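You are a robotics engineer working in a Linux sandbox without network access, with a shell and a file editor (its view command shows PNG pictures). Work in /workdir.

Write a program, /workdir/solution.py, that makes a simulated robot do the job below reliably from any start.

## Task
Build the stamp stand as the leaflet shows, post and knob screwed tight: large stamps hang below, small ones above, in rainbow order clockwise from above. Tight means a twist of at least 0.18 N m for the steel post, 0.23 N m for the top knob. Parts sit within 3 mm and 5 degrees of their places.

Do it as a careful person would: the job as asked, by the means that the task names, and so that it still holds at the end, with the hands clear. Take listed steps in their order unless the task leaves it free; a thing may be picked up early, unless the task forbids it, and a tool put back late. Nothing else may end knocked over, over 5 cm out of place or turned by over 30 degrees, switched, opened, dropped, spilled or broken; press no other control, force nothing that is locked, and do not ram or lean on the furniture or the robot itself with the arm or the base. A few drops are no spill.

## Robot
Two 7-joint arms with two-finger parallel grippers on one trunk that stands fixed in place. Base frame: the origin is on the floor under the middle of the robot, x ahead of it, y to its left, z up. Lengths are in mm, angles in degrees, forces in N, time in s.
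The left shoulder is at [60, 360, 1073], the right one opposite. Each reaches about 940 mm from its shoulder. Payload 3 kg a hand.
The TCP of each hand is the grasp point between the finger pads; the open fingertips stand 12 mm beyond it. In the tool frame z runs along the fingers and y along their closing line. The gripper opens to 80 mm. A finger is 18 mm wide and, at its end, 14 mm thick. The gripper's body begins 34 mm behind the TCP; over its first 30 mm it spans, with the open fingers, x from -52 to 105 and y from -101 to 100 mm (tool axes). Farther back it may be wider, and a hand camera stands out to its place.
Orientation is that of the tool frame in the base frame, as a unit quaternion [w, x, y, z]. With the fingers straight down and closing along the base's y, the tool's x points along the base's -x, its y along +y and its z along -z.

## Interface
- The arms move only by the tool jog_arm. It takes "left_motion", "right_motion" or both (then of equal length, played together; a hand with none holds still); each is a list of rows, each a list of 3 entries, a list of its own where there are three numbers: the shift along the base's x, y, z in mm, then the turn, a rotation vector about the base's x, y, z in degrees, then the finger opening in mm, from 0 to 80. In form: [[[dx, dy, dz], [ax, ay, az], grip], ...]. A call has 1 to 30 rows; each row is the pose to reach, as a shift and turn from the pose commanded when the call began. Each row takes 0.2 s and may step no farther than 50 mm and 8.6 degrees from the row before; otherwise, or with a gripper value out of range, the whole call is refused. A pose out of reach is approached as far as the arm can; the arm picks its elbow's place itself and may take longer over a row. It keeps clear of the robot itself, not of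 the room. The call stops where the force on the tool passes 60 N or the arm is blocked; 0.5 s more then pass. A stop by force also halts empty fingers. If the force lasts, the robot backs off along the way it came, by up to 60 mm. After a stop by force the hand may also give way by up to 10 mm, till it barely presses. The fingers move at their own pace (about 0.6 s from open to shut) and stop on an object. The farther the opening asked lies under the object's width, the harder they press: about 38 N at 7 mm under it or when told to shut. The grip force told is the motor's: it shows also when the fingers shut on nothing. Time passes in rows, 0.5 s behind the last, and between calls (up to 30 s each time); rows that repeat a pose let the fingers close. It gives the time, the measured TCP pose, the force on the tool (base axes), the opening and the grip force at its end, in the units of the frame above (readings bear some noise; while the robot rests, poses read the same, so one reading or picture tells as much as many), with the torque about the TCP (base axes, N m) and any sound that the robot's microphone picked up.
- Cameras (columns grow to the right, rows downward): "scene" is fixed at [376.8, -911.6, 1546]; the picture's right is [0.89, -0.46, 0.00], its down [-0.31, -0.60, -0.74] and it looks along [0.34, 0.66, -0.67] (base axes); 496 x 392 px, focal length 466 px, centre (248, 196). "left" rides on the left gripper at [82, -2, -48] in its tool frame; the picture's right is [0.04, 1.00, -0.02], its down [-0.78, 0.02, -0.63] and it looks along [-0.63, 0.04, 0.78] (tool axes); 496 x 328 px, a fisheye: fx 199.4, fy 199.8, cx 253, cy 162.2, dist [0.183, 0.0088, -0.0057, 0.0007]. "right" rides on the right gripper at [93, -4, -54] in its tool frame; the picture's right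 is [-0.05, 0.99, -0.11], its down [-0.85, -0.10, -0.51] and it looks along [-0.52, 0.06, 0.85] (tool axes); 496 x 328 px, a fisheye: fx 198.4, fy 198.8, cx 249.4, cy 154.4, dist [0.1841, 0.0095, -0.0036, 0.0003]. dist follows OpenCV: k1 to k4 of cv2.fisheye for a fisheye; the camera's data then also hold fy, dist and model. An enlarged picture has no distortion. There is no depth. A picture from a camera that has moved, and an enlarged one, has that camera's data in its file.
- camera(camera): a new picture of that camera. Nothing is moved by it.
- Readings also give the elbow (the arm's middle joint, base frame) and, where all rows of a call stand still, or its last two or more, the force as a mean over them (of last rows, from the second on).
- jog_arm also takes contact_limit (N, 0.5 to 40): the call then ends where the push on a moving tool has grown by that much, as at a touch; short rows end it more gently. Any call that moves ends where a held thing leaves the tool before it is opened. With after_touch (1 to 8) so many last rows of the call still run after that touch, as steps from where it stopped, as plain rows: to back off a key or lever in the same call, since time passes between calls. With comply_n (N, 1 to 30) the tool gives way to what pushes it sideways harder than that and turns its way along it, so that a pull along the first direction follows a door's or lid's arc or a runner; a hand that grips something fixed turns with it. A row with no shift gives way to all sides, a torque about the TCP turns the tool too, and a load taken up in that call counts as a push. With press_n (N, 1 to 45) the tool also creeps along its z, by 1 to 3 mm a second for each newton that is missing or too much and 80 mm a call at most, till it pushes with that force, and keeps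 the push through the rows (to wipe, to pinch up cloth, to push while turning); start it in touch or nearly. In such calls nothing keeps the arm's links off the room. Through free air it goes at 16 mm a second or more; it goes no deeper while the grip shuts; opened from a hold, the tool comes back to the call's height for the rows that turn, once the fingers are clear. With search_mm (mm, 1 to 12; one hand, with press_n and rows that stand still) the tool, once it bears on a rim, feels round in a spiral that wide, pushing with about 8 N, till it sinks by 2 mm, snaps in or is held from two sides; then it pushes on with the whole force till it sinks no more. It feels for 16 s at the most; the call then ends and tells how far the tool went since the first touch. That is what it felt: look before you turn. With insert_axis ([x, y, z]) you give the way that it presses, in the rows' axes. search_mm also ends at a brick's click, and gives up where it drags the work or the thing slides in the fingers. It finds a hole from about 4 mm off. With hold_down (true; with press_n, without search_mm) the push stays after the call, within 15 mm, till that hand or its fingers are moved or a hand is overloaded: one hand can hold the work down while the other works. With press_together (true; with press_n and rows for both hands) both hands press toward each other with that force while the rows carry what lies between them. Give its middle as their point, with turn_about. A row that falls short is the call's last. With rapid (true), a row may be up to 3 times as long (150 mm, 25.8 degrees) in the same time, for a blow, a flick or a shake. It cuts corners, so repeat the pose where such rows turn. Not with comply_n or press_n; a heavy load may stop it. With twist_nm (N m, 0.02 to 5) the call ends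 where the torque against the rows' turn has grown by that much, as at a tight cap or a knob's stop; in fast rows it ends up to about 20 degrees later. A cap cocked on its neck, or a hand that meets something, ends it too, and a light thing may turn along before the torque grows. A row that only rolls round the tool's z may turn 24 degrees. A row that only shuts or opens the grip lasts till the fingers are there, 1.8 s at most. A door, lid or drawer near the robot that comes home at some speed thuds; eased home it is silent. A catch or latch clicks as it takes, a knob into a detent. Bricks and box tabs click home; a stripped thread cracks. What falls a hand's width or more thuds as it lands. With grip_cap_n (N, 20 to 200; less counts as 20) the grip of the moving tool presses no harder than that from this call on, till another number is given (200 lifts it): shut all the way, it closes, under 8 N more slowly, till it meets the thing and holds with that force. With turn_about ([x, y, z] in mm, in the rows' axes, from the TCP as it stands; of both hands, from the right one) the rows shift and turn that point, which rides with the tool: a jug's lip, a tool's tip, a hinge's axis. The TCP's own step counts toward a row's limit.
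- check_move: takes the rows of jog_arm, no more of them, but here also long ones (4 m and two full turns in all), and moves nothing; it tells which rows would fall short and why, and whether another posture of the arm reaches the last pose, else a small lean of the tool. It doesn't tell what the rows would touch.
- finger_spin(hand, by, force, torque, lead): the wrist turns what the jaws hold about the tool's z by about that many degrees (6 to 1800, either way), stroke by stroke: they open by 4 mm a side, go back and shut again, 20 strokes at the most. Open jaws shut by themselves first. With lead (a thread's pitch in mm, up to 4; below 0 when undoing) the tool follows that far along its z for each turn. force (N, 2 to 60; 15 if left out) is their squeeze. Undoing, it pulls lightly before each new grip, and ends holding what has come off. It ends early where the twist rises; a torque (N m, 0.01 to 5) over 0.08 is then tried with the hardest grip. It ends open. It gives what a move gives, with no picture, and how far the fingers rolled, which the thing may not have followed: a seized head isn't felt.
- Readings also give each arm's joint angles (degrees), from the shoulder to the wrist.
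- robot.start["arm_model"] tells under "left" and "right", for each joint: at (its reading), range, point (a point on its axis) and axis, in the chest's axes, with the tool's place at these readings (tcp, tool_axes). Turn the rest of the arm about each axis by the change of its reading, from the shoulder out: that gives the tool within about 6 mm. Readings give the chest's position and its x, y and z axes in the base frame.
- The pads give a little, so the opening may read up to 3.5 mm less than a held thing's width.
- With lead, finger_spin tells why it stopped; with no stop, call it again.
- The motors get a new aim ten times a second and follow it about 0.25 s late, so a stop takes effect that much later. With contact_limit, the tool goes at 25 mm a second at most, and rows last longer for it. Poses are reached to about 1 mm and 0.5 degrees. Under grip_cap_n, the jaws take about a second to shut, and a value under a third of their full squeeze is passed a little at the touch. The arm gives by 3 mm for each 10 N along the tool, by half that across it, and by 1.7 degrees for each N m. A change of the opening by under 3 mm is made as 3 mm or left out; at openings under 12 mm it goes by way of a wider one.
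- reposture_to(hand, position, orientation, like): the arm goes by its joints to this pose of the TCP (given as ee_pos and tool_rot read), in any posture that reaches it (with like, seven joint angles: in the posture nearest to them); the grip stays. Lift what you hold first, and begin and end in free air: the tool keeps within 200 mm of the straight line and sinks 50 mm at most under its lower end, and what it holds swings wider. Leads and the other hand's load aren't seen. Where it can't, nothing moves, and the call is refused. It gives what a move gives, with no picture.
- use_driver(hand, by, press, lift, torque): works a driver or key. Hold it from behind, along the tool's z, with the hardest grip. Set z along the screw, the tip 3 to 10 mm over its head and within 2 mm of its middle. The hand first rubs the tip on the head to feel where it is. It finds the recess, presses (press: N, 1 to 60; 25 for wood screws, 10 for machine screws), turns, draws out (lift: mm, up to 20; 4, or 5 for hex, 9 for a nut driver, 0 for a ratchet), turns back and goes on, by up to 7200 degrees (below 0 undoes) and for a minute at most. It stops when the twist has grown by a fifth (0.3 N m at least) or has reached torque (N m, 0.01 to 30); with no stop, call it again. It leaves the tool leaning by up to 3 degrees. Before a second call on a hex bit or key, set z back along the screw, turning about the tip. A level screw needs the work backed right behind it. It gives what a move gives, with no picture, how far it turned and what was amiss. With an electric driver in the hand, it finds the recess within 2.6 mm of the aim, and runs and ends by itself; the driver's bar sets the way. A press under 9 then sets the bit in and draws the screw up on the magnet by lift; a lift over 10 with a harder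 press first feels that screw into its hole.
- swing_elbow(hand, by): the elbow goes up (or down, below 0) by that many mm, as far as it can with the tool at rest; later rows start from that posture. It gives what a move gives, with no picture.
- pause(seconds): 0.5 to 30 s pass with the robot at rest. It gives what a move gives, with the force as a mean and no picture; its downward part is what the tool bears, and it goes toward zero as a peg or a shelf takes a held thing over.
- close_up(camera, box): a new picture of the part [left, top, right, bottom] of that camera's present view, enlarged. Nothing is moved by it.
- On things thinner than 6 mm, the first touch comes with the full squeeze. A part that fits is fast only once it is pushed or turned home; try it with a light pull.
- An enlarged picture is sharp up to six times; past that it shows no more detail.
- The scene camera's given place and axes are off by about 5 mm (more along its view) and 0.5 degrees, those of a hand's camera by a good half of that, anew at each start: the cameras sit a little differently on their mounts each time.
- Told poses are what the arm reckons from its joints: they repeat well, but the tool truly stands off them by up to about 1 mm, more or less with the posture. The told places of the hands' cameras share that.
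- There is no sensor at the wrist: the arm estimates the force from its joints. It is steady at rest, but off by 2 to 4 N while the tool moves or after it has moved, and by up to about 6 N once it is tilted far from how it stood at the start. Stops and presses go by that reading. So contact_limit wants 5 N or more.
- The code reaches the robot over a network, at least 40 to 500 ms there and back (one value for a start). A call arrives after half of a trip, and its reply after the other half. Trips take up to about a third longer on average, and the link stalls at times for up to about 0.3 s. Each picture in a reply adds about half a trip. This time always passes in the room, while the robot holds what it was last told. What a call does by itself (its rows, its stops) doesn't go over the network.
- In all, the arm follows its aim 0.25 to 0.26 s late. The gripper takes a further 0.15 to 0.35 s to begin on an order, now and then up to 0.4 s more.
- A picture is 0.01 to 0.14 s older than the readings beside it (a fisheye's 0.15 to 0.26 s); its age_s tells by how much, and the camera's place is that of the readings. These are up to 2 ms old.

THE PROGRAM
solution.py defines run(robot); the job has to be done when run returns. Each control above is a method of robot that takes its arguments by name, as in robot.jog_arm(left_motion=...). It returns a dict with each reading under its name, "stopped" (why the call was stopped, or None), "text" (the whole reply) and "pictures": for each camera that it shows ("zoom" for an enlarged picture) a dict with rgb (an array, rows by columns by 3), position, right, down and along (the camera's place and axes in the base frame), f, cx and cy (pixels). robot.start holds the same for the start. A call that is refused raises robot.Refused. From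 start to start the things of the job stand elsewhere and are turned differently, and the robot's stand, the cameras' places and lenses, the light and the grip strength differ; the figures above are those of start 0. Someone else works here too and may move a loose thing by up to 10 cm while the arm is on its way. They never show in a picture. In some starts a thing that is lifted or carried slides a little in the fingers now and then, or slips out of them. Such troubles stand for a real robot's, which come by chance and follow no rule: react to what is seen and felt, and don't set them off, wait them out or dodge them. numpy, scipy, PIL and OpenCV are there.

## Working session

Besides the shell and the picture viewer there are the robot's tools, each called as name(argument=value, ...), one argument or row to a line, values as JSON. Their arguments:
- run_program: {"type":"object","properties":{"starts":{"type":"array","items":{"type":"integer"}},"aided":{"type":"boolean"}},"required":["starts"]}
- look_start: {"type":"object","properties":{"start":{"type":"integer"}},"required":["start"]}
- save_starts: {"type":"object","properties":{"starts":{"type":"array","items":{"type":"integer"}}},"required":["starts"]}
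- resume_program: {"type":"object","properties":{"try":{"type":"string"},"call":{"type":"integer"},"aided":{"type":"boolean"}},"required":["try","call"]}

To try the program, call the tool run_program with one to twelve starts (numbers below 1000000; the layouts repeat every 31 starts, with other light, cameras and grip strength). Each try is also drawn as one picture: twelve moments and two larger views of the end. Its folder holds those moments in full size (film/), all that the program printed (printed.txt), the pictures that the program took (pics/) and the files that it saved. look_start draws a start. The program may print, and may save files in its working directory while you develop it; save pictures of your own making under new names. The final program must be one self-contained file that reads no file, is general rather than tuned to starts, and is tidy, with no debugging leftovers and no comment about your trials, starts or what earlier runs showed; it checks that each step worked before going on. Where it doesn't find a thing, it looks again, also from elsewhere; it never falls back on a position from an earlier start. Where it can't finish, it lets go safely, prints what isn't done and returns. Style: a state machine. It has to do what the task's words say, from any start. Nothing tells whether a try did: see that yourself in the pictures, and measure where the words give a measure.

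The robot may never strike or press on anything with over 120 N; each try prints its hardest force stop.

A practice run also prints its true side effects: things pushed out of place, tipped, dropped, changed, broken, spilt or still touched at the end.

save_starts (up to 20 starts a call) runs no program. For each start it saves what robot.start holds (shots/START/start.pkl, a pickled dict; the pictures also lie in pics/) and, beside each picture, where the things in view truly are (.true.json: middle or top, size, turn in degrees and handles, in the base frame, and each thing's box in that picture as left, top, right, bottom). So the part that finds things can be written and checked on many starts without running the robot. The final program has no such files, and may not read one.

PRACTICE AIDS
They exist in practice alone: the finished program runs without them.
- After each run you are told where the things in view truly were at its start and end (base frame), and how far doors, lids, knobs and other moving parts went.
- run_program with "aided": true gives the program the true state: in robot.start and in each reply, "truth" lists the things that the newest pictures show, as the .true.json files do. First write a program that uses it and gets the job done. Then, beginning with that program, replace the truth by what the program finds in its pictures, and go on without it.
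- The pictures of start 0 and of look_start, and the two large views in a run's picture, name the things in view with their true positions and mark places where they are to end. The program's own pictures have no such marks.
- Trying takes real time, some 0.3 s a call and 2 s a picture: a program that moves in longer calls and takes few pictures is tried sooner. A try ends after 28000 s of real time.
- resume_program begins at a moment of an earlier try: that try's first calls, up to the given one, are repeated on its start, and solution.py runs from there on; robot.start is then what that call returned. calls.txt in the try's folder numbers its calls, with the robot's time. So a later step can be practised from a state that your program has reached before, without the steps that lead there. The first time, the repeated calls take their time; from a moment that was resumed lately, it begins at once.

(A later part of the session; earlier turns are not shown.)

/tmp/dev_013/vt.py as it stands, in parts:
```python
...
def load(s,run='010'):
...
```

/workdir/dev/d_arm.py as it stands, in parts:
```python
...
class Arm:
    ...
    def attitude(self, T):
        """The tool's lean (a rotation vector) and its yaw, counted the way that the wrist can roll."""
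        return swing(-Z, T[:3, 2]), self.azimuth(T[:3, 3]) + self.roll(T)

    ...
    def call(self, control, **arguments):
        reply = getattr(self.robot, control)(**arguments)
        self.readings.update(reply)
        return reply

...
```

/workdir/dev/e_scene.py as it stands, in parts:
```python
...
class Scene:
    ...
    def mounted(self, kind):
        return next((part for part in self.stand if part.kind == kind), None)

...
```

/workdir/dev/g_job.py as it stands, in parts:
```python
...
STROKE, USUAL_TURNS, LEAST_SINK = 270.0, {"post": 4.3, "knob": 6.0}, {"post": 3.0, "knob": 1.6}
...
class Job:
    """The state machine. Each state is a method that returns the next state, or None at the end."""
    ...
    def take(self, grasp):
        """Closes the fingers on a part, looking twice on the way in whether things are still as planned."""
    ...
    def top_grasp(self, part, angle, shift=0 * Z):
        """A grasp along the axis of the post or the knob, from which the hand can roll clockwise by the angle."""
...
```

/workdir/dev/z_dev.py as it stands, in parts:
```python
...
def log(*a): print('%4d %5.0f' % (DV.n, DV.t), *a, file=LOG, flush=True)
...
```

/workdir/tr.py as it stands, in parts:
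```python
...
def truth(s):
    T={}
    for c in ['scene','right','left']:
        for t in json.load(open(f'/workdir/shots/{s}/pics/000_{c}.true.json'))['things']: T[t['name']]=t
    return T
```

```bash
cd /workdir/dev; W=190 ./lg 015_start5 386 453 a | grep -v 'RUN_DOWN' | sed 's/ q \[[^]]*\]//' ; echo; W=190 ./lg 015_start8 602 623 a | sed 's/ q \[[^]]*\]//'
```

```text
 386 575 . l 7 [637.4,-45.6,1049.3] F [0.5,0.8,0.4] Mz 0.19 gap 44.0 0.1 
 386 575 SCREW knob left
 388 579 . l 15 [657.3,-60.9,1055] F [0.6,0.4,0.8] Mz 0.25 gap 44.0 0.0 
 390 580 stand small disc True 0.99 el 0.87 moved [ 0.9 -0.5 -0.1] -0.0 err [-0. -0.3 0.2] tilt 0 yaw -18.0 dyaw 0.2
 391 582 . l 8 (cl 10) [658.1,-61,1018.3] F [0.6,0.8,-0.7] Mz 0.09 gap 44.0 0.1 
 393 584 stand small disc True 0.95 el 0.81 moved [ 0.1 0. -0.2] -0.0 err [ 0.1 -0.3 0. ] tilt 0 yaw -18.0 dyaw 0.2
 394 586 . l 5 (cl 10) [657.9,-61.7,995.4] F [-1,1.7,-1.5] Mz 0.13 gap 44.0 0.1 
 395 587 . l 1 [657.4,-61.2,995.3] F [0.4,1,-0.7] Mz 0.05 gap 31.8 46.9 
 396 596 . l 26 (twist_nm,0.4) [657.7,-61.1,994.2] F [0.5,0.2,-0.1] Mz 0.06 gap 31.8 47.1 
 396 596 stroke [270. 12. 6.] {twist_nm: 0.4} -> 270 False 
 397 597 . l 1 [657.7,-61.2,994.2] F [1.7,0,-1] Mz 0.12 gap 45.8 0.0 
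 398 600 . l 14 [657.8,-61.5,994.1] F [0.2,-0.7,1.2] Mz 0.23 gap 45.8 0.1 
 399 601 . l 1 [657.9,-61.2,994.6] F [1.1,-0.5,1.1] Mz 0.22 gap 45.8 0.0 
 400 603 . l 1 [657.7,-60.9,994.4] F [-2.3,1,0.5] Mz 0.19 gap 31.8 46.6 
 401 609 . l 26 (twist_nm,0.4) [657.6,-61,993.5] F [-3.3,1.7,-0.2] Mz 0.16 gap 31.8 46.6 
 401 609 stroke [270. 12. 6.] {twist_nm: 0.4} -> 270 False 
 402 610 . l 1 [657.6,-60.9,993.6] F [0.8,0.4,-0.3] Mz 0.14 gap 45.8 0.1 
 403 614 . l 14 [658.2,-61.2,993.4] F [1,1.2,0.6] Mz 0.22 gap 45.8 0.1 
 404 615 . l 1 [658.2,-61.4,993.4] F [0.3,1.4,0.3] Mz 0.2 gap 45.8 0.1 
 405 616 . l 1 [657.7,-61,993.4] F [-1.4,4,-0.4] Mz 0.22 gap 31.8 46.1 
 406 622 . l 26 (twist_nm,0.4) [657.3,-60.8,992.5] F [-5.5,3.6,0.4] Mz 0.06 gap 31.8 47.1 
 406 622 stroke [270. 12. 6.] {twist_nm: 0.4} -> 270 False 
 407 624 . l 1 [657.3,-60.6,992.5] F [0.1,0.1,-0.3] Mz 0.08 gap 45.8 0.0 
 408 627 . l 14 [658.2,-61.8,992.6] F [0.3,0.3,0.5] Mz 0.1 gap 45.8 0.0 
 409 628 . l 1 [658.3,-60.6,992.6] F [1.4,0.1,0.3] Mz 0.14 gap 45.8 0.0 
 410 630 . l 1 [658,-60.4,992.6] F [0.1,2,0.5] Mz 0.15 gap 31.8 46.6 
 411 636 . l 26 (twist_nm,0.4) [657,-60.7,991.3] F [-1.6,2.2,-0.6] Mz 0.04 gap 31.8 47.1 
 411 636 stroke [270. 12. 6.] {twist_nm: 0.4} -> 270 False 
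 412 637 . l 1 [658,-60.3,991.3] F [2.3,0.1,-1.2] Mz 0.08 gap 45.8 0.0 
 413 640 . l 14 [658.2,-60.8,991.3] F [1.5,1.1,-0.9] Mz 0.02 gap 45.8 0.1 
 414 641 . l 1 [658.3,-60.7,991.4] F [0.1,0.3,-1.2] Mz 0.04 gap 45.8 0.0 
 415 642 . l 1 [657.9,-60.5,991.4] F [-1.2,3.9,-0.6] Mz -0.07 gap 31.8 47.4 
 416 644 ! l 26 (twist_nm,0.4) [658,-60.7,991.3] F [1.4,1.7,-1.6] Mz 0.35 gap 31.8 46.5 stopped in row 6: twist
 416 644 stroke [270. 12. 6.] {twist_nm: 0.4} -> 30 True 
 416 644 TIGHTEN knob left
 417 645 . l 1 [658,-60.6,991.3] F [1.6,2,-1.7] Mz 0.34 gap 45.8 0.0 
 418 647 . l 3 [658,-60.8,990.8] F [-0.5,0.6,-0.1] Mz 0.11 gap 45.8 0.0 
 419 647 . l 1 [657.9,-61.1,992] F [1.6,-0.3,-2] Mz 0.13 gap 45.8 0.1 
 420 649 . l 1 [657.8,-61,992] F [-1.6,0.4,-1.2] Mz 0.16 gap 31.6 47.1 
 421 656 . l 23 (twist_nm,0.33) [657.8,-61,991.9] F [-3.6,0.1,0.5] Mz 0.12 gap 31.6 47.4 
 421 656 stroke [30. 2. 6.] {twist_nm: 0.33} -> 30 False 
 422 661 . l 23 (twist_nm,0.4) [657.4,-61.1,991.1] F [-1.1,3.2,-0.2] Mz 0.37 gap 31.6 47.3 
 422 661 stroke [240. 12. 6.] {twist_nm: 0.4} -> 240 False 
 423 662 . l 1 [658.3,-61.1,991.2] F [0.4,0.9,-0.7] Mz 0.28 gap 45.6 0.1 
 424 665 . l 14 [658.6,-60.9,991.4] F [0.5,0.5,-0.2] Mz 0.26 gap 45.6 0.1 
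 425 666 . l 1 [657.6,-61.3,990.3] F [1,-0.5,1.7] Mz 0.35 gap 45.6 0.0 
 426 668 . l 1 [657.2,-61.6,990.2] F [-2.3,1.6,-0.4] Mz 0.3 gap 31.8 46.7 
 427 674 . l 30 (twist_nm,0.33) [656.9,-60.8,990.1] F [-6.3,8.4,9.7] Mz 0.06 gap 31.8 46.6 
 428 685 . l 30 (twist_nm,0.33) [658.1,-60.6,989.7] F [-2.5,4.8,7.5] Mz 0.24 gap 31.8 46.9 
 429 692 . l 30 (twist_nm,0.33) [658.2,-61.6,989.2] F [0.7,2.5,10.6] Mz 0.23 gap 31.8 47.2 
 430 693 . l 3 (twist_nm,0.33) [658.2,-61.7,989.2] F [2.9,2.7,-0.7] Mz 0.03 gap 31.8 47.0 
 430 693 stroke [270. 3. 6.] {twist_nm: 0.33} -> 270 False 
 431 694 . l 1 [657.8,-62,989.2] F [2.3,0.4,-0.6] Mz 0.13 gap 45.8 0.1 
 432 697 . l 14 [657.4,-61.4,989.1] F [0.8,2.6,1.1] Mz 0.07 gap 45.8 0.1 
 433 698 . l 1 [658.6,-61.4,989.3] F [2,1.2,-0.4] Mz 0.1 gap 45.8 0.0 
 434 700 . l 1 [657.9,-60.8,989.3] F [0,3.6,0.3] Mz 0.1 gap 31.8 46.7 
 435 707 . l 30 (twist_nm,0.33) [658,-61.2,989] F [-2.4,3.6,8.1] Mz 0.08 gap 31.8 46.4 
 436 712 ! l 30 (twist_nm,0.33) [657.8,-61.3,988.9] F [-0.7,2.6,0.3] Mz 0.25 gap 31.8 47.0 stopped in row 11: twist
 436 712 stroke [270. 3. 6.] {twist_nm: 0.33} -> 114 True 
 436 712 TIGHTEN knob left
 437 713 . l 1 [657.8,-61.3,988.8] F [0,2.1,-0.4] Mz 0.3 gap 45.8 0.1 
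 438 715 . l 7 [658.3,-61.6,988.6] F [2,-1.1,-0.3] Mz 0.16 gap 45.8 0.0 
 439 716 . l 1 [658.4,-61.5,989.5] F [2.9,-0.1,-2.3] Mz 0.2 gap 45.8 0.1 
 440 717 . l 1 [657.8,-60.7,989.3] F [0.1,0.5,-0.9] Mz 0.19 gap 31.8 46.8 
 441 723 . l 23 (twist_nm,0.33) [657.9,-60.8,989.2] F [-1.5,0.1,0.9] Mz 0.32 gap 31.8 47.1 
 441 723 stroke [30. 2. 6.] {twist_nm: 0.33} -> 30 False 
 442 726 ! l 30 (twist_nm,0.33) [657.9,-60.9,989.2] F [2.4,-1.5,-0.3] Mz -0.24 gap 31.8 47.3 stopped in row 9: twist
 442 726 stroke [240. 3. 6.] {twist_nm: 0.33} -> 18 True 
 442 726 TIGHTEN knob left
 443 728 . l 1 [657.9,-60.9,989.2] F [1.4,-0.8,0.2] Mz 0.04 gap 45.8 0.1 
 444 729 . l 4 [657.9,-61.6,989.5] F [2,0.6,-0.2] Mz 0.09 gap 45.8 0.1 
 445 730 . l 1 [658.2,-60.6,988.9] F [1.1,1,-0.4] Mz 0.17 gap 45.8 0.1 
 446 732 . l 1 [658.2,-60.6,989] F [0.6,1.4,-0.2] Mz 0.2 gap 31.8 47.3 
 447 733 ! l 23 (twist_nm,0.33) [658.2,-60.6,989] F [0.8,1.6,0.8] Mz 0.05 gap 31.8 47.2 stopped in row 4: twist
 447 733 stroke [30. 2. 6.] {twist_nm: 0.33} -> 0 True 
 448 734 . l 1 [658.2,-60.7,989] F [1.3,1.6,0.7] Mz 0.24 gap 43.8 0.1 
 449 736 . l 6 [658.1,-60.4,1048.3] F [1.4,0.5,0.2] Mz 0.26 gap 43.8 0.1 
 449 736 REMEASURE knob left
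 451 738 . l 5 [594.7,-90.8,1068.1] F [0.7,1.9,-1.4] Mz 0.26 gap 43.8 0.0 
 453 739 stand small disc True 0.92 el 0.73 moved [ 0.4 -0.1 -0. ] -0.4 err [0.5 0.6 0. ] tilt 0 yaw -24.0 dyaw -0.2
 453 739 lower -6.3 err [0.2 0.2 0.6] tilt 0 yaw -18.0 dyaw 0.1
 453 739 CHOOSE knob left
 453 739 plan turn 0 (small yellow stamp,right,0,0,(0)) cpu 0.3
 453 739 FETCH small yellow stamp left

 602 994 stand small disc True 0.95 el 0.91 moved [ 0.5 -0.4 -0. ] 0.2 err [ 0.4 -0.2 -1.2] tilt 0 yaw 147.0 dyaw 0.3
 602 994 placed small green stamp True 0.78 off [ 0.6 -0.9 0. ] -0.0 TRUE r +0.3 t -1.2 err [ 0.1 0.4 -0.5] tilt 0 yaw 49.0
 602 994 CHOOSE small green stamp right
 602 994 plan turn 60 (small blue stamp,right,0,0,(0)) cpu 1.5
 602 994 MOVE_STAND small blue stamp right
 604 997 . r 3 [724.6,-108.2,1031.3] F [-1.8,0,-1.3] Mz 0.07 gap 44.5 0.1 
 606 998 stand small disc True 0.98 el 0.86 moved [-0.3 0. 0.1] -0.1 err [ 0.1 -0.2 -1.1] tilt 0 yaw 147.0 dyaw 0.2
 607 1000 . r 8 (cl 10) [724.5,-108.4,995] F [-1.7,0.2,0.6] Mz -0.1 gap 44.5 0.0 
 609 1002 stand small disc True 0.99 el 0.79 moved [ 0.1 -0.1 0.1] 0.0 err [ 0.2 -0.2 -1. ] tilt 0 yaw 147.0 dyaw 0.2
 610 1004 . r 5 (cl 10) [723.9,-108.5,971.3] F [-2.1,0.4,0.6] Mz 0.08 gap 44.5 0.2 
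 611 1005 . r 1 [724.6,-109.2,971.5] F [-0.2,-0.4,0.2] Mz 0.05 gap 30.9 59.5 
 612 1006 . r 1 [724.6,-109.2,971.5] F [2.7,0.4,-5.1] Mz 0.04 gap 30.9 60.5 
 613 1007 . r 1 [724.6,-109.1,971.5] F [3.7,1,-9.8] Mz 0.04 gap 30.9 59.8 
 614 1008 . r 1 [724.5,-109.1,971.5] F [4.6,1.6,-14.2] Mz 0.03 gap 30.9 59.5 
 615 1009 . r 1 [724,-109.2,971.8] F [4.3,1.8,-18.7] Mz 0.0 gap 30.9 59.9 
 616 1012 . r 11 [723.1,-108.7,973] F [-4.1,1.4,-25.5] Mz 0.25 gap 30.7 58.4 
 616 1012 stroke [60. 8. 0.] {} -> 59 False 
 617 1014 . r 7 [723.1,-108.7,973] F [-11.1,-1.9,-1] Mz 0.22 gap 30.7 58.7 
 618 1015 . r 1 [723.2,-108.5,973.8] F [-0.6,1.3,-0.7] Mz -0.01 gap 42.6 0.1 
 619 1017 . r 6 [723.4,-107.8,1030.3] F [-2.7,-1,-1.8] Mz -0.04 gap 42.6 0.1 
 619 1017 REMEASURE knob right
 621 1018 . r 3 [654.2,-96.9,1052.1] F [-0.3,0.4,-1.2] Mz -0.07 gap 42.6 0.1 
 623 1020 stand small disc True 0.88 el 0.73 moved [-0.5 -0. -0.1] 1.0 err [ 0.2 0.1 -1.1] tilt 0 yaw 108.0 dyaw 0.2
 623 1020 lower -7.6 err [-0.9 0.1 -0.1] tilt 0 yaw 116.0 dyaw -0.2
 623 1020 CHOOSE knob right
 623 1020 plan turn 0 (small blue stamp,right,15,0,(0.7)) cpu 0.1
 623 1020 FETCH small blue stamp right
```

```bash
cd /workdir/dev; W=170 ./lg 015_start13 400 464 a | grep -E 'stroke|twist|TIGHTEN|stand' | sed 's/ q \[[^]]*\]//'
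```

```text
 400 678 . r 11 (twist_nm,0.4) [650.4,-196.5,952.3] F [-0.3,-3.1,-0.2] Mz 0.04 gap 28.0 58.4 
 400 678 stroke [88. 12. 6.] {twist_nm: 0.4} -> 88 False 
 405 692 . r 26 (twist_nm,0.4) [650.2,-194.8,950.9] F [-3.2,2.3,0.6] Mz 0.08 gap 28.0 58.7 
 405 692 stroke [270. 12. 6.] {twist_nm: 0.4} -> 270 False 
 410 707 . r 26 (twist_nm,0.4) [650.4,-195.2,951] F [-5.5,0.2,0.7] Mz 0.24 gap 28.0 58.8 
 410 707 stroke [270. 12. 6.] {twist_nm: 0.4} -> 270 False 
 415 721 . r 26 (twist_nm,0.4) [650.9,-195.4,949.1] F [-4.5,1.6,1.3] Mz 0.02 gap 28.0 58.5 
 415 721 stroke [270. 12. 6.] {twist_nm: 0.4} -> 269 False 
 420 734 . r 26 (twist_nm,0.4) [650.6,-195.4,948.2] F [-1.6,-2.4,0.5] Mz 0.23 gap 28.0 59.4 
 420 734 stroke [270. 12. 6.] {twist_nm: 0.4} -> 269 False 
 425 748 . r 26 (twist_nm,0.4) [650.5,-195,948] F [-2.1,-1.2,1.2] Mz 0.03 gap 28.0 59.3 
 425 748 stroke [270. 12. 6.] {twist_nm: 0.4} -> 270 False 
 430 762 . r 30 (twist_nm,0.33) [650.9,-195.7,947.3] F [-4.8,-2.4,14.6] Mz 0.13 gap 28.0 58.6 
 431 769 . r 30 (twist_nm,0.33) [650.4,-195.6,946.9] F [-5.7,-1.2,11.7] Mz 0.11 gap 28.0 59.3 
 432 776 . r 30 (twist_nm,0.33) [650.6,-195.2,946.5] F [-5.5,-2,11.5] Mz 0.1 gap 28.0 58.4 
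 433 778 . r 4 (twist_nm,0.33) [650.6,-195.3,946.5] F [-1.9,-1.4,0.6] Mz 0.05 gap 28.0 58.7 
 433 778 stroke [270. 3. 6.] {twist_nm: 0.33} -> 270 False 
 438 793 . r 30 (twist_nm,0.33) [650.7,-195.1,946.5] F [-5.9,-2.8,13.4] Mz 0.18 gap 28.0 58.5 
 439 800 . r 30 (twist_nm,0.33) [651.2,-195.3,946.1] F [-4.2,-0.9,14] Mz 0.19 gap 28.0 58.4 
 440 807 . r 30 (twist_nm,0.33) [651,-195.9,945.9] F [-4.1,-3.1,14.1] Mz 0.14 gap 28.0 59.1 
 441 808 . r 3 (twist_nm,0.33) [651,-196,945.9] F [-3.2,-1.2,0.4] Mz 0.24 gap 28.0 58.7 
 441 808 stroke [270. 3. 6.] {twist_nm: 0.33} -> 270 False 
 446 823 . r 30 (twist_nm,0.33) [651.2,-195.3,945.8] F [-6.3,-1.7,12.9] Mz 0.09 gap 28.0 58.9 
 447 831 . r 30 (twist_nm,0.33) [651.6,-195.4,945.3] F [-3.5,-1.2,13.8] Mz 0.04 gap 28.0 58.7 
 448 838 ! r 30 (twist_nm,0.33) [651.4,-195.8,945] F [-2.1,-1.3,0.8] Mz 0.07 gap 28.0 58.9 stopped in row 24: twist
 448 838 stroke [270. 3. 6.] {twist_nm: 0.33} -> 243 True 
 448 838 TIGHTEN knob right
 453 850 ! r 23 (twist_nm,0.33) [650.5,-195.5,946.8] F [-1.8,0.6,0.7] Mz -0.12 gap 28.0 58.9 stopped in row 13: twist
 453 850 stroke [30. 2. 6.] {twist_nm: 0.33} -> 13 True 
 453 850 TIGHTEN knob right
 458 857 ! r 23 (twist_nm,0.33) [651.4,-195.4,946.7] F [-2.8,0,0.7] Mz -0.04 gap 28.0 59.3 stopped in row 4: twist
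 458 857 stroke [30. 2. 6.] {twist_nm: 0.33} -> 1 True 
 464 865 stand small disc True 0.99 el 0.74 moved [ 0.1 0.5 -0.6] -0.2 err [-0.1 0.9 -0.1] tilt 0 yaw 164.0 dyaw -0.3
```

```bash
cd /workdir/dev; for r in /workdir/runs/01[35]_start*; do n=$(basename $r); c=$(grep -m1 'REMEASURE post' $r/log.txt | awk '{print $1}'); [ -z "$c" ] && continue; echo "== $n lower: $(grep ' lower ' $r/log.txt | awk '{printf "%s:%s ", $1,$4}' | cut -c1-70) | L $(grep -m1 'placed large disc' $r/log.txt | sed 's/.* yaw \([-0-9.]*\) dyaw.*/\1/') -> $(awk -v c=$c '$1>c' $r/log.txt | grep -m1 'stand large' | sed 's/.* yaw \([-0-9.]*\) dyaw.*/\1/') | $(grep "'twist_nm', 0.8" $r/log.txt | head -1 | sed 's/.*F /F /;s/ q \[[^]]*\]//' | cut -c1-80) | S $(grep 'placed small disc' $r/log.txt | tail -1| sed 's/.* yaw \([-0-9.]*\) dyaw.*/\1/') -> $(grep -m1 ' lower ' $r/log.txt | sed 's/.* yaw \([-0-9.]*\) dyaw.*/\1/') mv $(grep -c 'MOVE_STAND small' $r/log.txt)"; done
```

```text
== 013_start0 lower: 456:-10.4  | L -68.0 -> -73.0 | F [1.3, 2.2, 1.0] Mz -0.31 gap 23.3 37.7 stopped in row 5 (left hand): the torqu | S 167.0 -> -130.0 mv 0
== 013_start1 lower:  | L -76.0 -> -112.0 | F [2.7, -0.2, 1.8] Mz -0.08 gap 25.7 48.4   | S  ->  mv 0
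== 013_start10 lower: 554:-0.1 679:-3.4 703:-3.4 707:-3.0 711:-2.1  | L -118.0 -> -119.0 | F [-4.6, 2.7, -1.5] Mz 0.1 gap 23.5 53.9   | S -177.0 -> 123.0 mv 0
== 013_start14 lower: 467:-0.8 586:-2.1  | L 155.0 -> 156.0 | F [-1.1, -0.3, 2.2] Mz -0.46 gap 23.4 55.1 stopped in row 6 (left hand): the tor | S -24.0 -> 36.0 mv 0
== 013_start2 lower: 449:-2.9 602:-2.6 606:-2.9 610:-2.7  | L -109.0 -> -111.0 | F [-3.6, 1.5, 1.0] Mz 0.29 gap 25.2 66.2   | S -169.0 -> 11.0 mv 0
== 013_start3 lower: 609:-0.1 735:0.2 739:0.2 743:0.2  | L 169.0 -> 168.0 | F [-2.9, 0.0, 1.6] Mz 0.5 gap 25.7 54.9   | S 6.0 -> 126.0 mv 0
== 013_start4 lower:  | L 9.0 -> 3.0 | F [0.9, 0.4, -0.8] Mz 0.1 gap 25.8 54.7   | S  ->  mv 0
== 013_start5 lower:  | L -17.0 -> -14.0 | F [2.0, 1.9, -1.6] Mz -0.11 gap 25.6 47.2 stopped in row 5 (left hand): the torq | S -12.0 ->  mv 0
== 013_start7 lower:  | L -89.0 -> -90.0 | F [-3.2, 1.7, 0.8] Mz 0.33 gap 23.1 50.1   | S  ->  mv 0
== 013_start8 lower:  | L -91.0 -> -91.0 | F [-2.2, -0.4, -0.1] Mz -0.25 gap 25.0 60.4 stopped in row 10 (right hand): the  | S  ->  mv 0
== 015_start0 lower: 497:-0.9 627:-0.8 631:-1.2 635:-0.8  | L -68.0 -> -67.0 | F [1.5, 0.0, 0.6] Mz 0.02 gap 23.3 38.5 stopped in row 7 (left hand): the torque | S 173.0 -> 113.0 mv 0
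== 015_start1 lower: 438:-0.0 596:0.0 600:0.0 604:0.1  | L -89.0 -> -96.0 | F [0.2, 1.1, -0.3] Mz 0.16 gap 25.4 47.5   | S -96.0 -> 83.0 mv 0
== 015_start11 lower: 465:-0.1 586:0.1 624:-0.2 628:-0.2 632:-0.2  | L -53.0 -> -53.0 | F [-0.9, -0.4, 1.0] Mz -0.43 gap 24.5 64.5 stopped in row 10 (right hand): the t | S 7.0 -> 127.0 mv 1
== 015_start12 lower: 410:-2.3 604:-3.5 663:-3.6 667:-3.6 671:-3.5  | L -84.0 -> -99.0 | F [0.9, -3.0, -0.4] Mz 0.29 gap 23.2 50.5   | S 22.0 -> -100.0 mv 1
== 015_start13 lower: 464:-5.5 606:-5.6 610:-5.7 614:-5.5  | L -98.0 -> -99.0 | F [2.6, 0.2, 1.2] Mz 0.54 gap 22.4 59.1   | S 170.0 -> 50.0 mv 0
== 015_start4 lower:  | L 21.0 -> 10.0 | F [1.3, -1.8, -1.0] Mz 0.12 gap 25.5 55.4   | S -110.0 ->  mv 0
== 015_start5 lower: 453:-6.3 576:-6.2 600:-6.4 604:-6.3 608:-6.6  | L -17.0 -> -18.0 | F [-0.5, -1.4, 1.1] Mz -0.17 gap 25.6 46.7 stopped in row 5 (left hand): the tor | S -18.0 -> -18.0 mv 1
== 015_start6 lower:  | L -101.0 -> -100.0 | F [-0.8, -0.6, 0.5] Mz 0.27 gap 24.4 51.0   | S 81.0 ->  mv 0
== 015_start7 lower:  | L -54.0 -> -55.0 | F [-0.3, -0.6, 0.3] Mz 0.35 gap 23.1 50.3   | S  ->  mv 0
== 015_start8 lower: 488:-0.1 623:-7.6 647:-7.8 651:-8.0 655:-7.6  | L -89.0 -> -90.0 | F [-1.8, -0.3, 0.1] Mz -0.25 gap 25.0 60.2 stopped in row 8 (right hand): the to | S 147.0 -> 147.0 mv 1
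== 015_start9 lower: 421:-3.0 554:-2.5 558:-2.7 562:-2.7  | L -103.0 -> -103.0 | F [1.3, -2.0, -1.7] Mz 0.24 gap 23.2 53.1   | S -104.0 -> 136.0 mv 0
```

```bash
cd /workdir/dev; cat > yaws.py <<'E'
import pickle,glob,sys
for run in sys.argv[1:]:
    print('==',run); last=None
    for f in sorted(glob.glob(f'/workdir/runs/{run}/v_*.pkl')):
        t=pickle.load(open(f,'rb'))['truth']
        try: y=[t[n]['yaw'] for n in ('stamp stand foot','large slotted disc','steel post','small slotted disc')]
        except KeyError: continue
        w=lambda a:(a+180)%360-180
        rel=(w(y[1]-y[0]),w(y[2]-y[0]),w(y[3]-y[2]))
        if last is None or max(abs(a-b) for a,b in zip(rel,last))>1: print(f[-8:-4],y,'L-F,P-F,S-P',rel); last=rel
E
python3 yaws.py 015_start5 015_start8 015_start13 015_start12 015_start9 013_start0 013_start10
```

```text
== 015_start5
0003 [91.0, -5.0, 28.0, -73.0] L-F,P-F,S-P (-96.0, -63.0, -101.0)
0117 [91.0, -16.0, 28.0, -73.0] L-F,P-F,S-P (-107.0, -63.0, -101.0)
0137 [91.0, -17.0, 6.0, -73.0] L-F,P-F,S-P (-108.0, -85.0, -79.0)
0177 [90.0, -18.0, 65.0, -73.0] L-F,P-F,S-P (-108.0, -25.0, -138.0)
0360 [90.0, -18.0, 65.0, -17.0] L-F,P-F,S-P (-108.0, -25.0, -82.0)
0453 [90.0, -18.0, 59.0, -24.0] L-F,P-F,S-P (-108.0, -31.0, -83.0)
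== 015_start8
0003 [-63.0, -79.0, 41.0, 154.0] L-F,P-F,S-P (-16.0, 104.0, 113.0)
0097 [-63.0, -91.0, 41.0, 154.0] L-F,P-F,S-P (-28.0, 104.0, 113.0)
0103 [-63.0, -89.0, 41.0, 154.0] L-F,P-F,S-P (-26.0, 104.0, 113.0)
0119 [-63.0, -89.0, 18.0, 154.0] L-F,P-F,S-P (-26.0, 81.0, 136.0)
0179 [-63.0, -90.0, 164.0, 154.0] L-F,P-F,S-P (-27.0, -133.0, -10.0)
0315 [175.0, 148.0, 40.0, 154.0] L-F,P-F,S-P (-27.0, -135.0, 114.0)
0397 [175.0, 148.0, 40.0, 148.0] L-F,P-F,S-P (-27.0, -135.0, 108.0)
0623 [144.0, 116.0, 1.0, 108.0] L-F,P-F,S-P (-28.0, -143.0, 107.0)
== 015_start13
0003 [-74.0, -73.0, 148.0, 130.0] L-F,P-F,S-P (1.0, -138.0, -18.0)
0105 [-74.0, -97.0, 148.0, 130.0] L-F,P-F,S-P (-23.0, -138.0, -18.0)
0125 [-74.0, -98.0, 129.0, 130.0] L-F,P-F,S-P (-24.0, -157.0, 1.0)
0167 [-75.0, -99.0, 150.0, 130.0] L-F,P-F,S-P (-24.0, -135.0, -20.0)
0247 [75.0, 50.0, -61.0, 130.0] L-F,P-F,S-P (-25.0, -136.0, -169.0)
0377 [75.0, 50.0, -61.0, 170.0] L-F,P-F,S-P (-25.0, -136.0, -129.0)
0464 [74.0, 50.0, -66.0, 164.0] L-F,P-F,S-P (-24.0, -140.0, -130.0)
== 015_start12
0003 [166.0, -72.0, 56.0, -52.0] L-F,P-F,S-P (122.0, -110.0, -108.0)
0076 [166.0, -84.0, 56.0, -52.0] L-F,P-F,S-P (110.0, -110.0, -108.0)
0096 [166.0, -84.0, 39.0, -52.0] L-F,P-F,S-P (110.0, -127.0, -91.0)
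0143 [151.0, -99.0, 164.0, -52.0] L-F,P-F,S-P (110.0, 13.0, 144.0)
0300 [151.0, -99.0, 164.0, -49.0] L-F,P-F,S-P (110.0, 13.0, 147.0)
0320 [151.0, -99.0, 164.0, 21.0] L-F,P-F,S-P (110.0, 13.0, -143.0)
0410 [151.0, -100.0, 160.0, 18.0] L-F,P-F,S-P (109.0, 9.0, -142.0)
== 015_start9
0003 [-74.0, -90.0, -149.0, -121.0] L-F,P-F,S-P (-16.0, -75.0, 28.0)
0073 [-74.0, -99.0, -149.0, -121.0] L-F,P-F,S-P (-25.0, -75.0, 28.0)
0077 [-74.0, -103.0, -149.0, -121.0] L-F,P-F,S-P (-29.0, -75.0, 28.0)
0099 [-74.0, -103.0, -162.0, -121.0] L-F,P-F,S-P (-29.0, -88.0, 41.0)
0141 [-74.0, -103.0, -5.0, -121.0] L-F,P-F,S-P (-29.0, 69.0, -116.0)
0278 [166.0, 137.0, -125.0, -121.0] L-F,P-F,S-P (-29.0, 69.0, 4.0)
0330 [166.0, 137.0, -125.0, -103.0] L-F,P-F,S-P (-29.0, 69.0, 22.0)
0421 [166.0, 136.0, -127.0, -106.0] L-F,P-F,S-P (-30.0, 67.0, 21.0)
== 013_start0
0003 [-103.0, -56.0, 39.0, 142.0] L-F,P-F,S-P (47.0, 142.0, 103.0)
0089 [-103.0, -68.0, 39.0, 142.0] L-F,P-F,S-P (35.0, 142.0, 103.0)
0111 [-103.0, -68.0, 26.0, 142.0] L-F,P-F,S-P (35.0, 129.0, 116.0)
0167 [-107.0, -73.0, 119.0, 142.0] L-F,P-F,S-P (34.0, -134.0, 23.0)
0306 [-167.0, -133.0, 59.0, 142.0] L-F,P-F,S-P (34.0, -134.0, 83.0)
0358 [-167.0, -133.0, 59.0, 167.0] L-F,P-F,S-P (34.0, -134.0, 108.0)
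0456 [-164.0, -130.0, 63.0, -139.0] L-F,P-F,S-P (34.0, -133.0, 158.0)
== 013_start10
0003 [-79.0, -94.0, 115.0, -169.0] L-F,P-F,S-P (-15.0, -166.0, 76.0)
0076 [-79.0, -118.0, 115.0, -169.0] L-F,P-F,S-P (-39.0, -166.0, 76.0)
0096 [-79.0, -118.0, 99.0, -169.0] L-F,P-F,S-P (-39.0, 178.0, 92.0)
0144 [-79.0, -119.0, -85.0, -169.0] L-F,P-F,S-P (-40.0, -6.0, -84.0)
0225 [162.0, 122.0, 156.0, -169.0] L-F,P-F,S-P (-40.0, -6.0, 35.0)
0361 [162.0, 123.0, 157.0, 162.0] L-F,P-F,S-P (-39.0, -5.0, 5.0)
0383 [162.0, 123.0, 157.0, -178.0] L-F,P-F,S-P (-39.0, -5.0, 25.0)
0679 [-9.0, -49.0, -19.0, 7.0] L-F,P-F,S-P (-40.0, -10.0, 26.0)
```

```bash
cd /workdir/dev; W=170 ./lg 015_start5 140 180 a | sed 's/ q \[[^]]*\]//' | grep -v RUN_DOWN; cat mk; cat e5.py | head -40
```

```text
 140 192 . l 18 (twist_nm,0.4) [655.5,-60.8,951.6] F [-4.2,4.3,0.4] Mz 0.16 gap 25.6 46.7 
 140 192 stroke [177. 12. 6.] {twist_nm: 0.4} -> 177 False 
 141 194 . l 1 [655.5,-60.8,951.7] F [0.4,1.6,0] Mz 0.15 gap 38.6 0.1 
 142 197 . l 14 [655.8,-62,951.8] F [1.2,1.5,-0.6] Mz 0.0 gap 38.6 0.1 
 143 198 . l 1 [656.4,-62.8,951.2] F [0.4,0.3,-1.7] Mz 0.08 gap 38.6 0.1 
 144 199 . l 1 [655.8,-62.6,951.3] F [-0.7,1.7,0.2] Mz 0.17 gap 25.6 47.1 
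 145 205 . l 26 (twist_nm,0.4) [658.5,-62,950.5] F [8.4,-2.7,-0.3] Mz 0.19 gap 25.6 46.8 
 145 205 stroke [270. 12. 6.] {twist_nm: 0.4} -> 270 False 
 146 207 . l 1 [658,-62.2,950.4] F [1.3,-0.1,-0.1] Mz 0.19 gap 38.6 0.1 
 147 210 . l 14 [656.2,-62.7,950.1] F [1.8,0.4,-1.2] Mz 0.2 gap 38.6 0.0 
 148 211 . l 1 [656.3,-62.9,950.3] F [1.6,-0.6,-1] Mz 0.17 gap 38.6 0.2 
 149 212 . l 1 [656.6,-63.2,951.4] F [3.3,-1.7,-0.2] Mz 0.2 gap 25.6 47.3 
 150 218 . l 26 (twist_nm,0.4) [659.8,-62.8,950.5] F [7,0.1,-1.9] Mz 0.19 gap 25.6 47.0 
 150 218 stroke [270. 12. 6.] {twist_nm: 0.4} -> 269 False 
 151 220 . l 1 [659.8,-62.7,950.5] F [0.1,1.5,-2.3] Mz 0.2 gap 38.4 0.0 
 152 223 . l 14 [656.4,-63.5,950.3] F [0.2,-1.3,0.7] Mz 0.02 gap 38.4 0.0 
 153 224 . l 1 [656.1,-62.3,948.8] F [1.7,0.2,0.8] Mz 0.15 gap 38.4 0.0 
 154 225 . l 1 [656.8,-62.7,949.1] F [5,-3.1,-0.7] Mz 0.18 gap 25.6 47.2 
 155 231 . l 26 (twist_nm,0.4) [659.1,-62.1,948.1] F [8,-3.9,0.8] Mz 0.2 gap 25.6 47.1 
 155 231 stroke [270. 12. 6.] {twist_nm: 0.4} -> 269 False 
 156 233 . l 1 [659.3,-62.1,948] F [0.3,1,0.4] Mz 0.22 gap 38.6 0.2 
 157 236 . l 14 [656.4,-62.2,949.1] F [1.4,0.9,0.1] Mz 0.12 gap 38.6 0.0 
 158 237 . l 1 [655.3,-62,947.4] F [1.1,0,0] Mz 0.21 gap 38.6 0.1 
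 159 238 . l 1 [656.5,-63,947.7] F [3.5,-1.9,-1.4] Mz 0.17 gap 25.6 47.4 
 160 244 . l 26 (twist_nm,0.4) [658.6,-62.5,947.1] F [9.2,-2.1,-0.2] Mz 0.21 gap 25.6 46.7 
 160 244 stroke [270. 12. 6.] {twist_nm: 0.4} -> 270 False 
 161 246 . l 1 [659.3,-62.6,946.7] F [0.6,0,-0.1] Mz 0.2 gap 38.6 0.0 
 162 250 . l 14 [656,-62.5,947.2] F [1.8,0.6,1.4] Mz 0.2 gap 38.6 0.2 
 163 251 . l 1 [656.2,-62.7,947.4] F [1.3,1.5,0.4] Mz 0.16 gap 38.6 0.0 
 164 252 . l 1 [656.6,-62.9,947.5] F [3,-1.8,-0.5] Mz 0.1 gap 25.6 47.4 
 165 255 ! l 26 (twist_nm,0.4) [657,-59.9,946.7] F [1.3,1.2,-2] Mz -0.17 gap 25.6 46.7 stopped in row 14: twist
 165 255 stroke [270. 12. 6.] {twist_nm: 0.4} -> 123 True 
 165 255 TIGHTEN post left
 166 256 . l 1 [656.9,-60,946.7] F [0.6,1,-1.8] Mz 0.19 gap 38.6 0.1 
 167 258 . l 7 [657.5,-60.1,946.9] F [1.4,1.2,-1.1] Mz 0.11 gap 38.6 0.0 
 168 259 . l 1 [656.6,-62.3,947.9] F [2.5,-1.3,-0.5] Mz 0.0 gap 38.6 0.0 
 169 261 . l 1 [656.6,-62.6,948.1] F [0.9,-1,-1.8] Mz 0.14 gap 25.6 47.1 
 170 262 ! l 23 (twist_nm,0.33) [656.5,-62.7,948] F [-1.4,1.2,-0.9] Mz -0.22 gap 25.6 46.9 stopped in row 5: twist
 170 262 stroke [30. 2. 6.] {twist_nm: 0.33} -> 1 True 
 171 264 ! l 10 (twist_nm,0.8) [655.8,-63.1,948.1] F [-0.5,-1.4,1.1] Mz -0.17 gap 25.6 46.7 stopped in row 5: twist
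 171 264 stroke [20. 3. 8.] {twist_nm: 0.8} -> 3 True 
 172 265 . l 1 [656.8,-63,947.9] F [0.2,0.8,0.6] Mz 0.04 gap 36.4 0.0 
 173 267 . l 7 [655.3,-63.5,1007.9] F [2.3,-0.4,-0.5] Mz 0.06 gap 36.4 0.0 
 173 267 REMEASURE post left
 175 269 . l 9 [591.4,-91.6,965.2] F [1,1.2,-0.6] Mz 0.17 gap 36.4 0.1 
 177 270 stand large disc True 0.99 el 0.73 moved [ 2. 1.4 -0.1] 0.4 err [-0.2 -0.1 0.5] tilt 0 yaw -18.0 dyaw 0.6
 177 270 CHOOSE post left
 177 270 plan turn 0 (large green stamp,right,22,-12,(1.3)) cpu 0.4
 177 270 FETCH large green stamp left
 179 276 . l 17 [399.3,500.7,1115.4] F [0.9,-0.9,-0.8] Mz 0.22 gap 36.4 0.0 
#!/bin/bash
# mk [final] | mk [VAR=value ...] [resume=statefile]
cd /workdir/dev
cat a_shapes.py b_vision.py c_find.py d_arm.py e_scene.py f_plan.py g_job.py > ../solution.py
[ "$1" = final ] && exit
cat z_dev.py >> ../solution.py
for a in "$@"; do case $a in resume=*) echo "RESUME='$(base64 -w0 ../runs/${a#resume=})'";; *.py) cat $a;; *) echo "$a";; esac >> ../solution.py; done
python3 -m py_compile ../solution.py; rm -rf ../__pycache__
import pickle
from PIL import Image
def run(robot):
    rd=dict(robot.start); A={h:Arm(robot,h,rd) for h in HANDS}; pics={}; T={t['name']:t for t in robot.start['truth']}
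    log=open('log.txt','w')
    def look(h,name,*a):
        arm=A[h]; arm.call('pause',seconds=0.5); r=robot.close_up(camera=h,box=[float(x) for x in (arm.box_around(*a) if a else WIDE_BOX)])
        for t in r['truth']: T[t['name']]=t
        p=dict(r['pictures']['zoom']); p.update(cam=h,poses={h:(arm.T[:3,3],arm.T[:3,:3],arm.gap,rd[h+'_joint angles'])},truth=T); pics[name]=p
        return View(p,arm.T,arm.mount,arm.gap,white_of([p]))
    L,R=A['left'],A['right']; S=lambda y:pose([480,y,1115],tool_axes(0,14))
    try:
        R.move(S(-520)); L.move(S(0)); v0=look('right','s0'); v2=look('left','s2')
        L.move(S(280)); R.move(S(-250)); v1=look('right','s1'); v3=look('left','s3')
        vs=[v0,v1,v2,v3]
        F,LD,PO,SD='stamp stand foot','large slotted disc','steel post','small slotted disc'
        z0=T[F]['foot_top_z'][0]; s=T[F]['size'][0]/136
        P=lambda n,z=0:np.array([*T[n]['centre'][:2],z0+z])
        oth=[Part(k,pose(P(n)),s) for k,n in (('foot',F),('large disc',LD),('small disc',SD))]
        kn=candidates(Part('knob',pose(),s),vs,z0,others=oth)[0]
        pics['s0']['knob']=kn.origin
        kh=min(HANDS,key=lambda h:norm(kn.origin-A[h].shoulder))
        for h,ns in (('right',(F,SD)),('left',(LD,))):
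            arm=A[h]; n=min(ns,key=lambda n:norm(P(n)-arm.shoulder)); az=arm.azimuth(P(n)); sg=-arm.side
            look(h,{F:'far_f_'+h,LD:'far_ld',SD:'far_sd'}[n],P(n,10),105)
            if h=='right': L.move(pose([400,450,1100],tool_axes(0)))
            arm.move(pose(P(n,290)-heading(az)*30,tool_axes(az-sg*70)))
            for i,(y,t) in enumerate([(-70,0),(0,20),(85,0),(170,-25)]):
                arm.move(pose(P(n,165)-heading(az)*(20+abs(t)*1.5),tool_axes(az+sg*y,t))); look(h,f'cal_{h}{i}',P(n,10),105); pics[f'cal_{h}{i}']['target']=n
                print(h,y,t,rd[h+'_joint angles'],file=log,flush=True)
            arm.move(pose(P(n,260)-heading(az)*30,tool_axes(az)))
            if h==kh:
                az=arm.azimuth(kn.origin); Tk=pose(kn.origin+Z*160-heading(az)*40,tool_axes(az))
                arm.move(shifted(Tk,Z*100),Tk); look(h,'k0',kn.centre,40)
                Tk=pose(kn.origin+Z*160-heading(az+40)*200,tool_axes(az+40,15)); arm.move(Tk); look(h,'k1',kn.centre,45)
                arm.move(shifted(Tk,Z*100))
            if h=='right': arm.move(pose([420,-540,1100],tool_axes(0)))
    finally: pickle.dump(pics,open('pics.pkl','wb'))
```

```bash
cd /workdir/dev; cat > x1.py <<'E'
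def _exp(job):
    sc = job.scene; job.part = sc.mounted('knob') or sc.mounted('post')
    job.take(job.top_grasp(job.part, STROKE)); arm = job.arm; h = arm.hand; y0 = arm.attitude(arm.T)[1]
    def step(a, dz=0.0):
        r = arm.call('jog_arm', **{h + '_motion': [[[0, 0, dz], [0, 0, -a], 0]] * 7})
        job.robot.close_up(camera=h, box=[150., 50., 350., 250.])
        log('EXP', a, 'hand %.1f' % (y0 - arm.attitude(arm.T)[1]), 'M', r[h + '_moment'][2], 'Fz', r[h + '_ft_force'][2], [DV.truth[n]['yaw'] for n in ('stamp stand foot', 'large slotted disc', 'steel post', 'small slotted disc')])
    step(0); step(0, -8)
    for a in [2] * 10 + [-2] * 12 + [2] * 16: step(a)
    return None
Job.exp = _exp
E
./mk resume=015_start5/st_0177.pkl "FIRST='exp'" x1.py
```

```text
(no output)
```

resume_program(
  try="015_start5",
  call=177,
  aided=true,
)

```text
start 5: the program ran to its end; ended at 368 s after 89 calls; force stops 0; side effects: stamp post is still touched; picture: runs/016_start5/film.png
truly, at the start (base frame, mm): stamp stand foot middle [655.0, -62.0, 817.0], turned 91.0 degrees; large slotted disc middle [602.0, 134.0, 768.0], turned -5.0 degrees; large red stamp middle [664.0, -246.0, 797.0], turned -109.0 degrees; large orange stamp middle [737.0, -310.0, 797.0], turned -85.0 degrees; large yellow stamp middle [898.0, -355.0, 797.0], turned 3.0 degrees; large green stamp middle [838.0, -405.0, 797.0], turned 5.0 degrees; large blue stamp middle [655.0, -355.0, 797.0], turned 97.0 degrees; large purple stamp middle [800.0, -176.0, 797.0], turned -46.0 degrees; small slotted disc middle [780.0, -581.0, 768.0], turned -73.0 degrees; small red stamp middle [822.0, -296.0, 797.0], turned -114.0 degrees; small orange stamp middle [732.0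, -434.0, 797.0], turned -175.0 degrees; small yellow stamp middle [677.0, -294.0, 797.0], turned -88.0 degrees; small green stamp middle [800.0, -77.0, 797.0], turned 54.0 degrees; small blue stamp middle [599.0, -237.0, 797.0], turned 132.0 degrees; small purple stamp middle [748.0, -241.0, 797.0], turned 101.0 degrees; steel post middle [743.0, 170.0, 829.0], turned 28.0 degrees
truly, at the end (base frame, mm): stamp stand foot middle [659.0, -60.0, 817.0], turned 88.0 degrees; large slotted disc middle [660.0, -61.0, 853.0], turned -23.0 degrees; large red stamp middle [664.0, -246.0, 797.0], turned -109.0 degrees; large orange stamp middle [737.0, -310.0, 797.0], turned -85.0 degrees; large yellow stamp middle [898.0, -355.0, 797.0], turned 3.0 degrees; large green stamp middle [838.0, -405.0, 797.0], turned 5.0 degrees; large blue stamp middle [655.0, -355.0, 797.0], turned 97.0 degrees; large purple stamp middle [800.0, -176.0, 797.0], turned -46.0 degrees; small slotted disc middle [780.0, -581.0, 768.0], turned -73.0 degrees; small red stamp middle [822.0, -296.0, 797.0], turned -114.0 degrees; small orange stamp middle [732.0, -434.0, 797.0], turned -175.0 degrees; small yellow stamp middle [677.0, -294.0, 797.0], turned -88.0 degrees; small green stamp middle [708.0, -180.0, 797.0], turned 18.0 degrees; small blue stamp middle [599.0, -237.0, 797.0], turned 132.0 degrees; small purple stamp middle [748.0, -241.0, 797.0], turned 101.0 degrees; steel post middle [659.0, -60.0, 919.0], turned 57.0 degrees
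```

```bash
cd /workdir/dev; grep EXP ../runs/016_start5/log.txt | cut -c11-
```

```text
 EXP 0 hand 0.0 M -0.06 Fz -0.4 [90.0, -18.0, 65.0, -73.0]
 EXP 0 hand 0.0 M -0.07 Fz 10.9 [90.0, -18.0, 65.0, -73.0]
 EXP 2 hand 1.1 M 0.45 Fz 8.4 [90.0, -18.0, 64.0, -73.0]
 EXP 2 hand 3.4 M 0.48 Fz 11.3 [89.0, -19.0, 63.0, -73.0]
 EXP 2 hand 5.0 M 0.76 Fz 9.8 [89.0, -19.0, 63.0, -73.0]
 EXP 2 hand 7.1 M 0.71 Fz 10.4 [89.0, -20.0, 62.0, -73.0]
 EXP 2 hand 9.2 M 0.62 Fz 11.2 [89.0, -20.0, 62.0, -73.0]
 EXP 2 hand 11.4 M 0.45 Fz 11.5 [89.0, -21.0, 61.0, -73.0]
 EXP 2 hand 13.2 M 0.45 Fz 13.4 [89.0, -21.0, 61.0, -73.0]
 EXP 2 hand 15.4 M 0.46 Fz 10.1 [89.0, -21.0, 60.0, -73.0]
 EXP 2 hand 17.5 M 0.29 Fz 9.9 [89.0, -21.0, 60.0, -73.0]
 EXP 2 hand 19.4 M 0.28 Fz 9.1 [89.0, -21.0, 60.0, -73.0]
 EXP -2 hand 18.9 M -0.29 Fz 6.7 [89.0, -21.0, 60.0, -73.0]
 EXP -2 hand 17.1 M -0.46 Fz 11.0 [89.0, -21.0, 61.0, -73.0]
 EXP -2 hand 15.1 M -0.59 Fz 11.7 [89.0, -20.0, 62.0, -73.0]
 EXP -2 hand 13.2 M -0.37 Fz 9.1 [89.0, -20.0, 62.0, -73.0]
 EXP -2 hand 10.8 M -0.25 Fz 9.7 [89.0, -19.0, 63.0, -73.0]
 EXP -2 hand 8.6 M -0.18 Fz 8.1 [89.0, -19.0, 64.0, -73.0]
 EXP -2 hand 6.9 M -0.26 Fz 11.0 [89.0, -18.0, 64.0, -73.0]
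 EXP -2 hand 4.9 M -0.21 Fz 7.1 [89.0, -18.0, 65.0, -73.0]
 EXP -2 hand 2.6 M -0.1 Fz 6.8 [89.0, -18.0, 65.0, -73.0]
 EXP -2 hand 0.8 M -0.34 Fz 9.1 [89.0, -17.0, 66.0, -73.0]
 EXP -2 hand -1.0 M -0.26 Fz 7.7 [89.0, -17.0, 66.0, -73.0]
 EXP -2 hand -3.3 M -0.18 Fz 9.1 [89.0, -17.0, 68.0, -73.0]
 EXP 2 hand -2.6 M 0.52 Fz 8.6 [89.0, -17.0, 68.0, -73.0]
 EXP 2 hand -0.9 M 0.66 Fz 7.5 [89.0, -17.0, 66.0, -73.0]
 EXP 2 hand 1.4 M 0.48 Fz 9.6 [89.0, -18.0, 65.0, -73.0]
 EXP 2 hand 3.1 M 0.74 Fz 5.8 [89.0, -18.0, 64.0, -73.0]
 EXP 2 hand 5.0 M 0.67 Fz 5.2 [89.0, -19.0, 63.0, -73.0]
 EXP 2 hand 7.1 M 0.54 Fz 7.3 [89.0, -19.0, 62.0, -73.0]
 EXP 2 hand 9.4 M 0.49 Fz 10.9 [89.0, -20.0, 61.0, -73.0]
 EXP 2 hand 11.1 M 0.48 Fz 8.7 [89.0, -20.0, 61.0, -73.0]
 EXP 2 hand 13.4 M 0.5 Fz 11.7 [89.0, -20.0, 61.0, -73.0]
 EXP 2 hand 15.3 M 0.53 Fz 12.2 [89.0, -21.0, 60.0, -73.0]
 EXP 2 hand 17.5 M 0.53 Fz 7.2 [89.0, -21.0, 60.0, -73.0]
 EXP 2 hand 19.5 M 0.4 Fz 9.6 [89.0, -21.0, 60.0, -73.0]
 EXP 2 hand 21.4 M 0.49 Fz 7.7 [89.0, -21.0, 59.0, -73.0]
 EXP 2 hand 23.3 M 0.55 Fz 6.9 [89.0, -21.0, 59.0, -73.0]
 EXP 2 hand 25.1 M 0.74 Fz 6.5 [88.0, -22.0, 58.0, -73.0]
 EXP 2 hand 27.3 M 0.86 Fz 5.8 [88.0, -23.0, 57.0, -73.0]
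```

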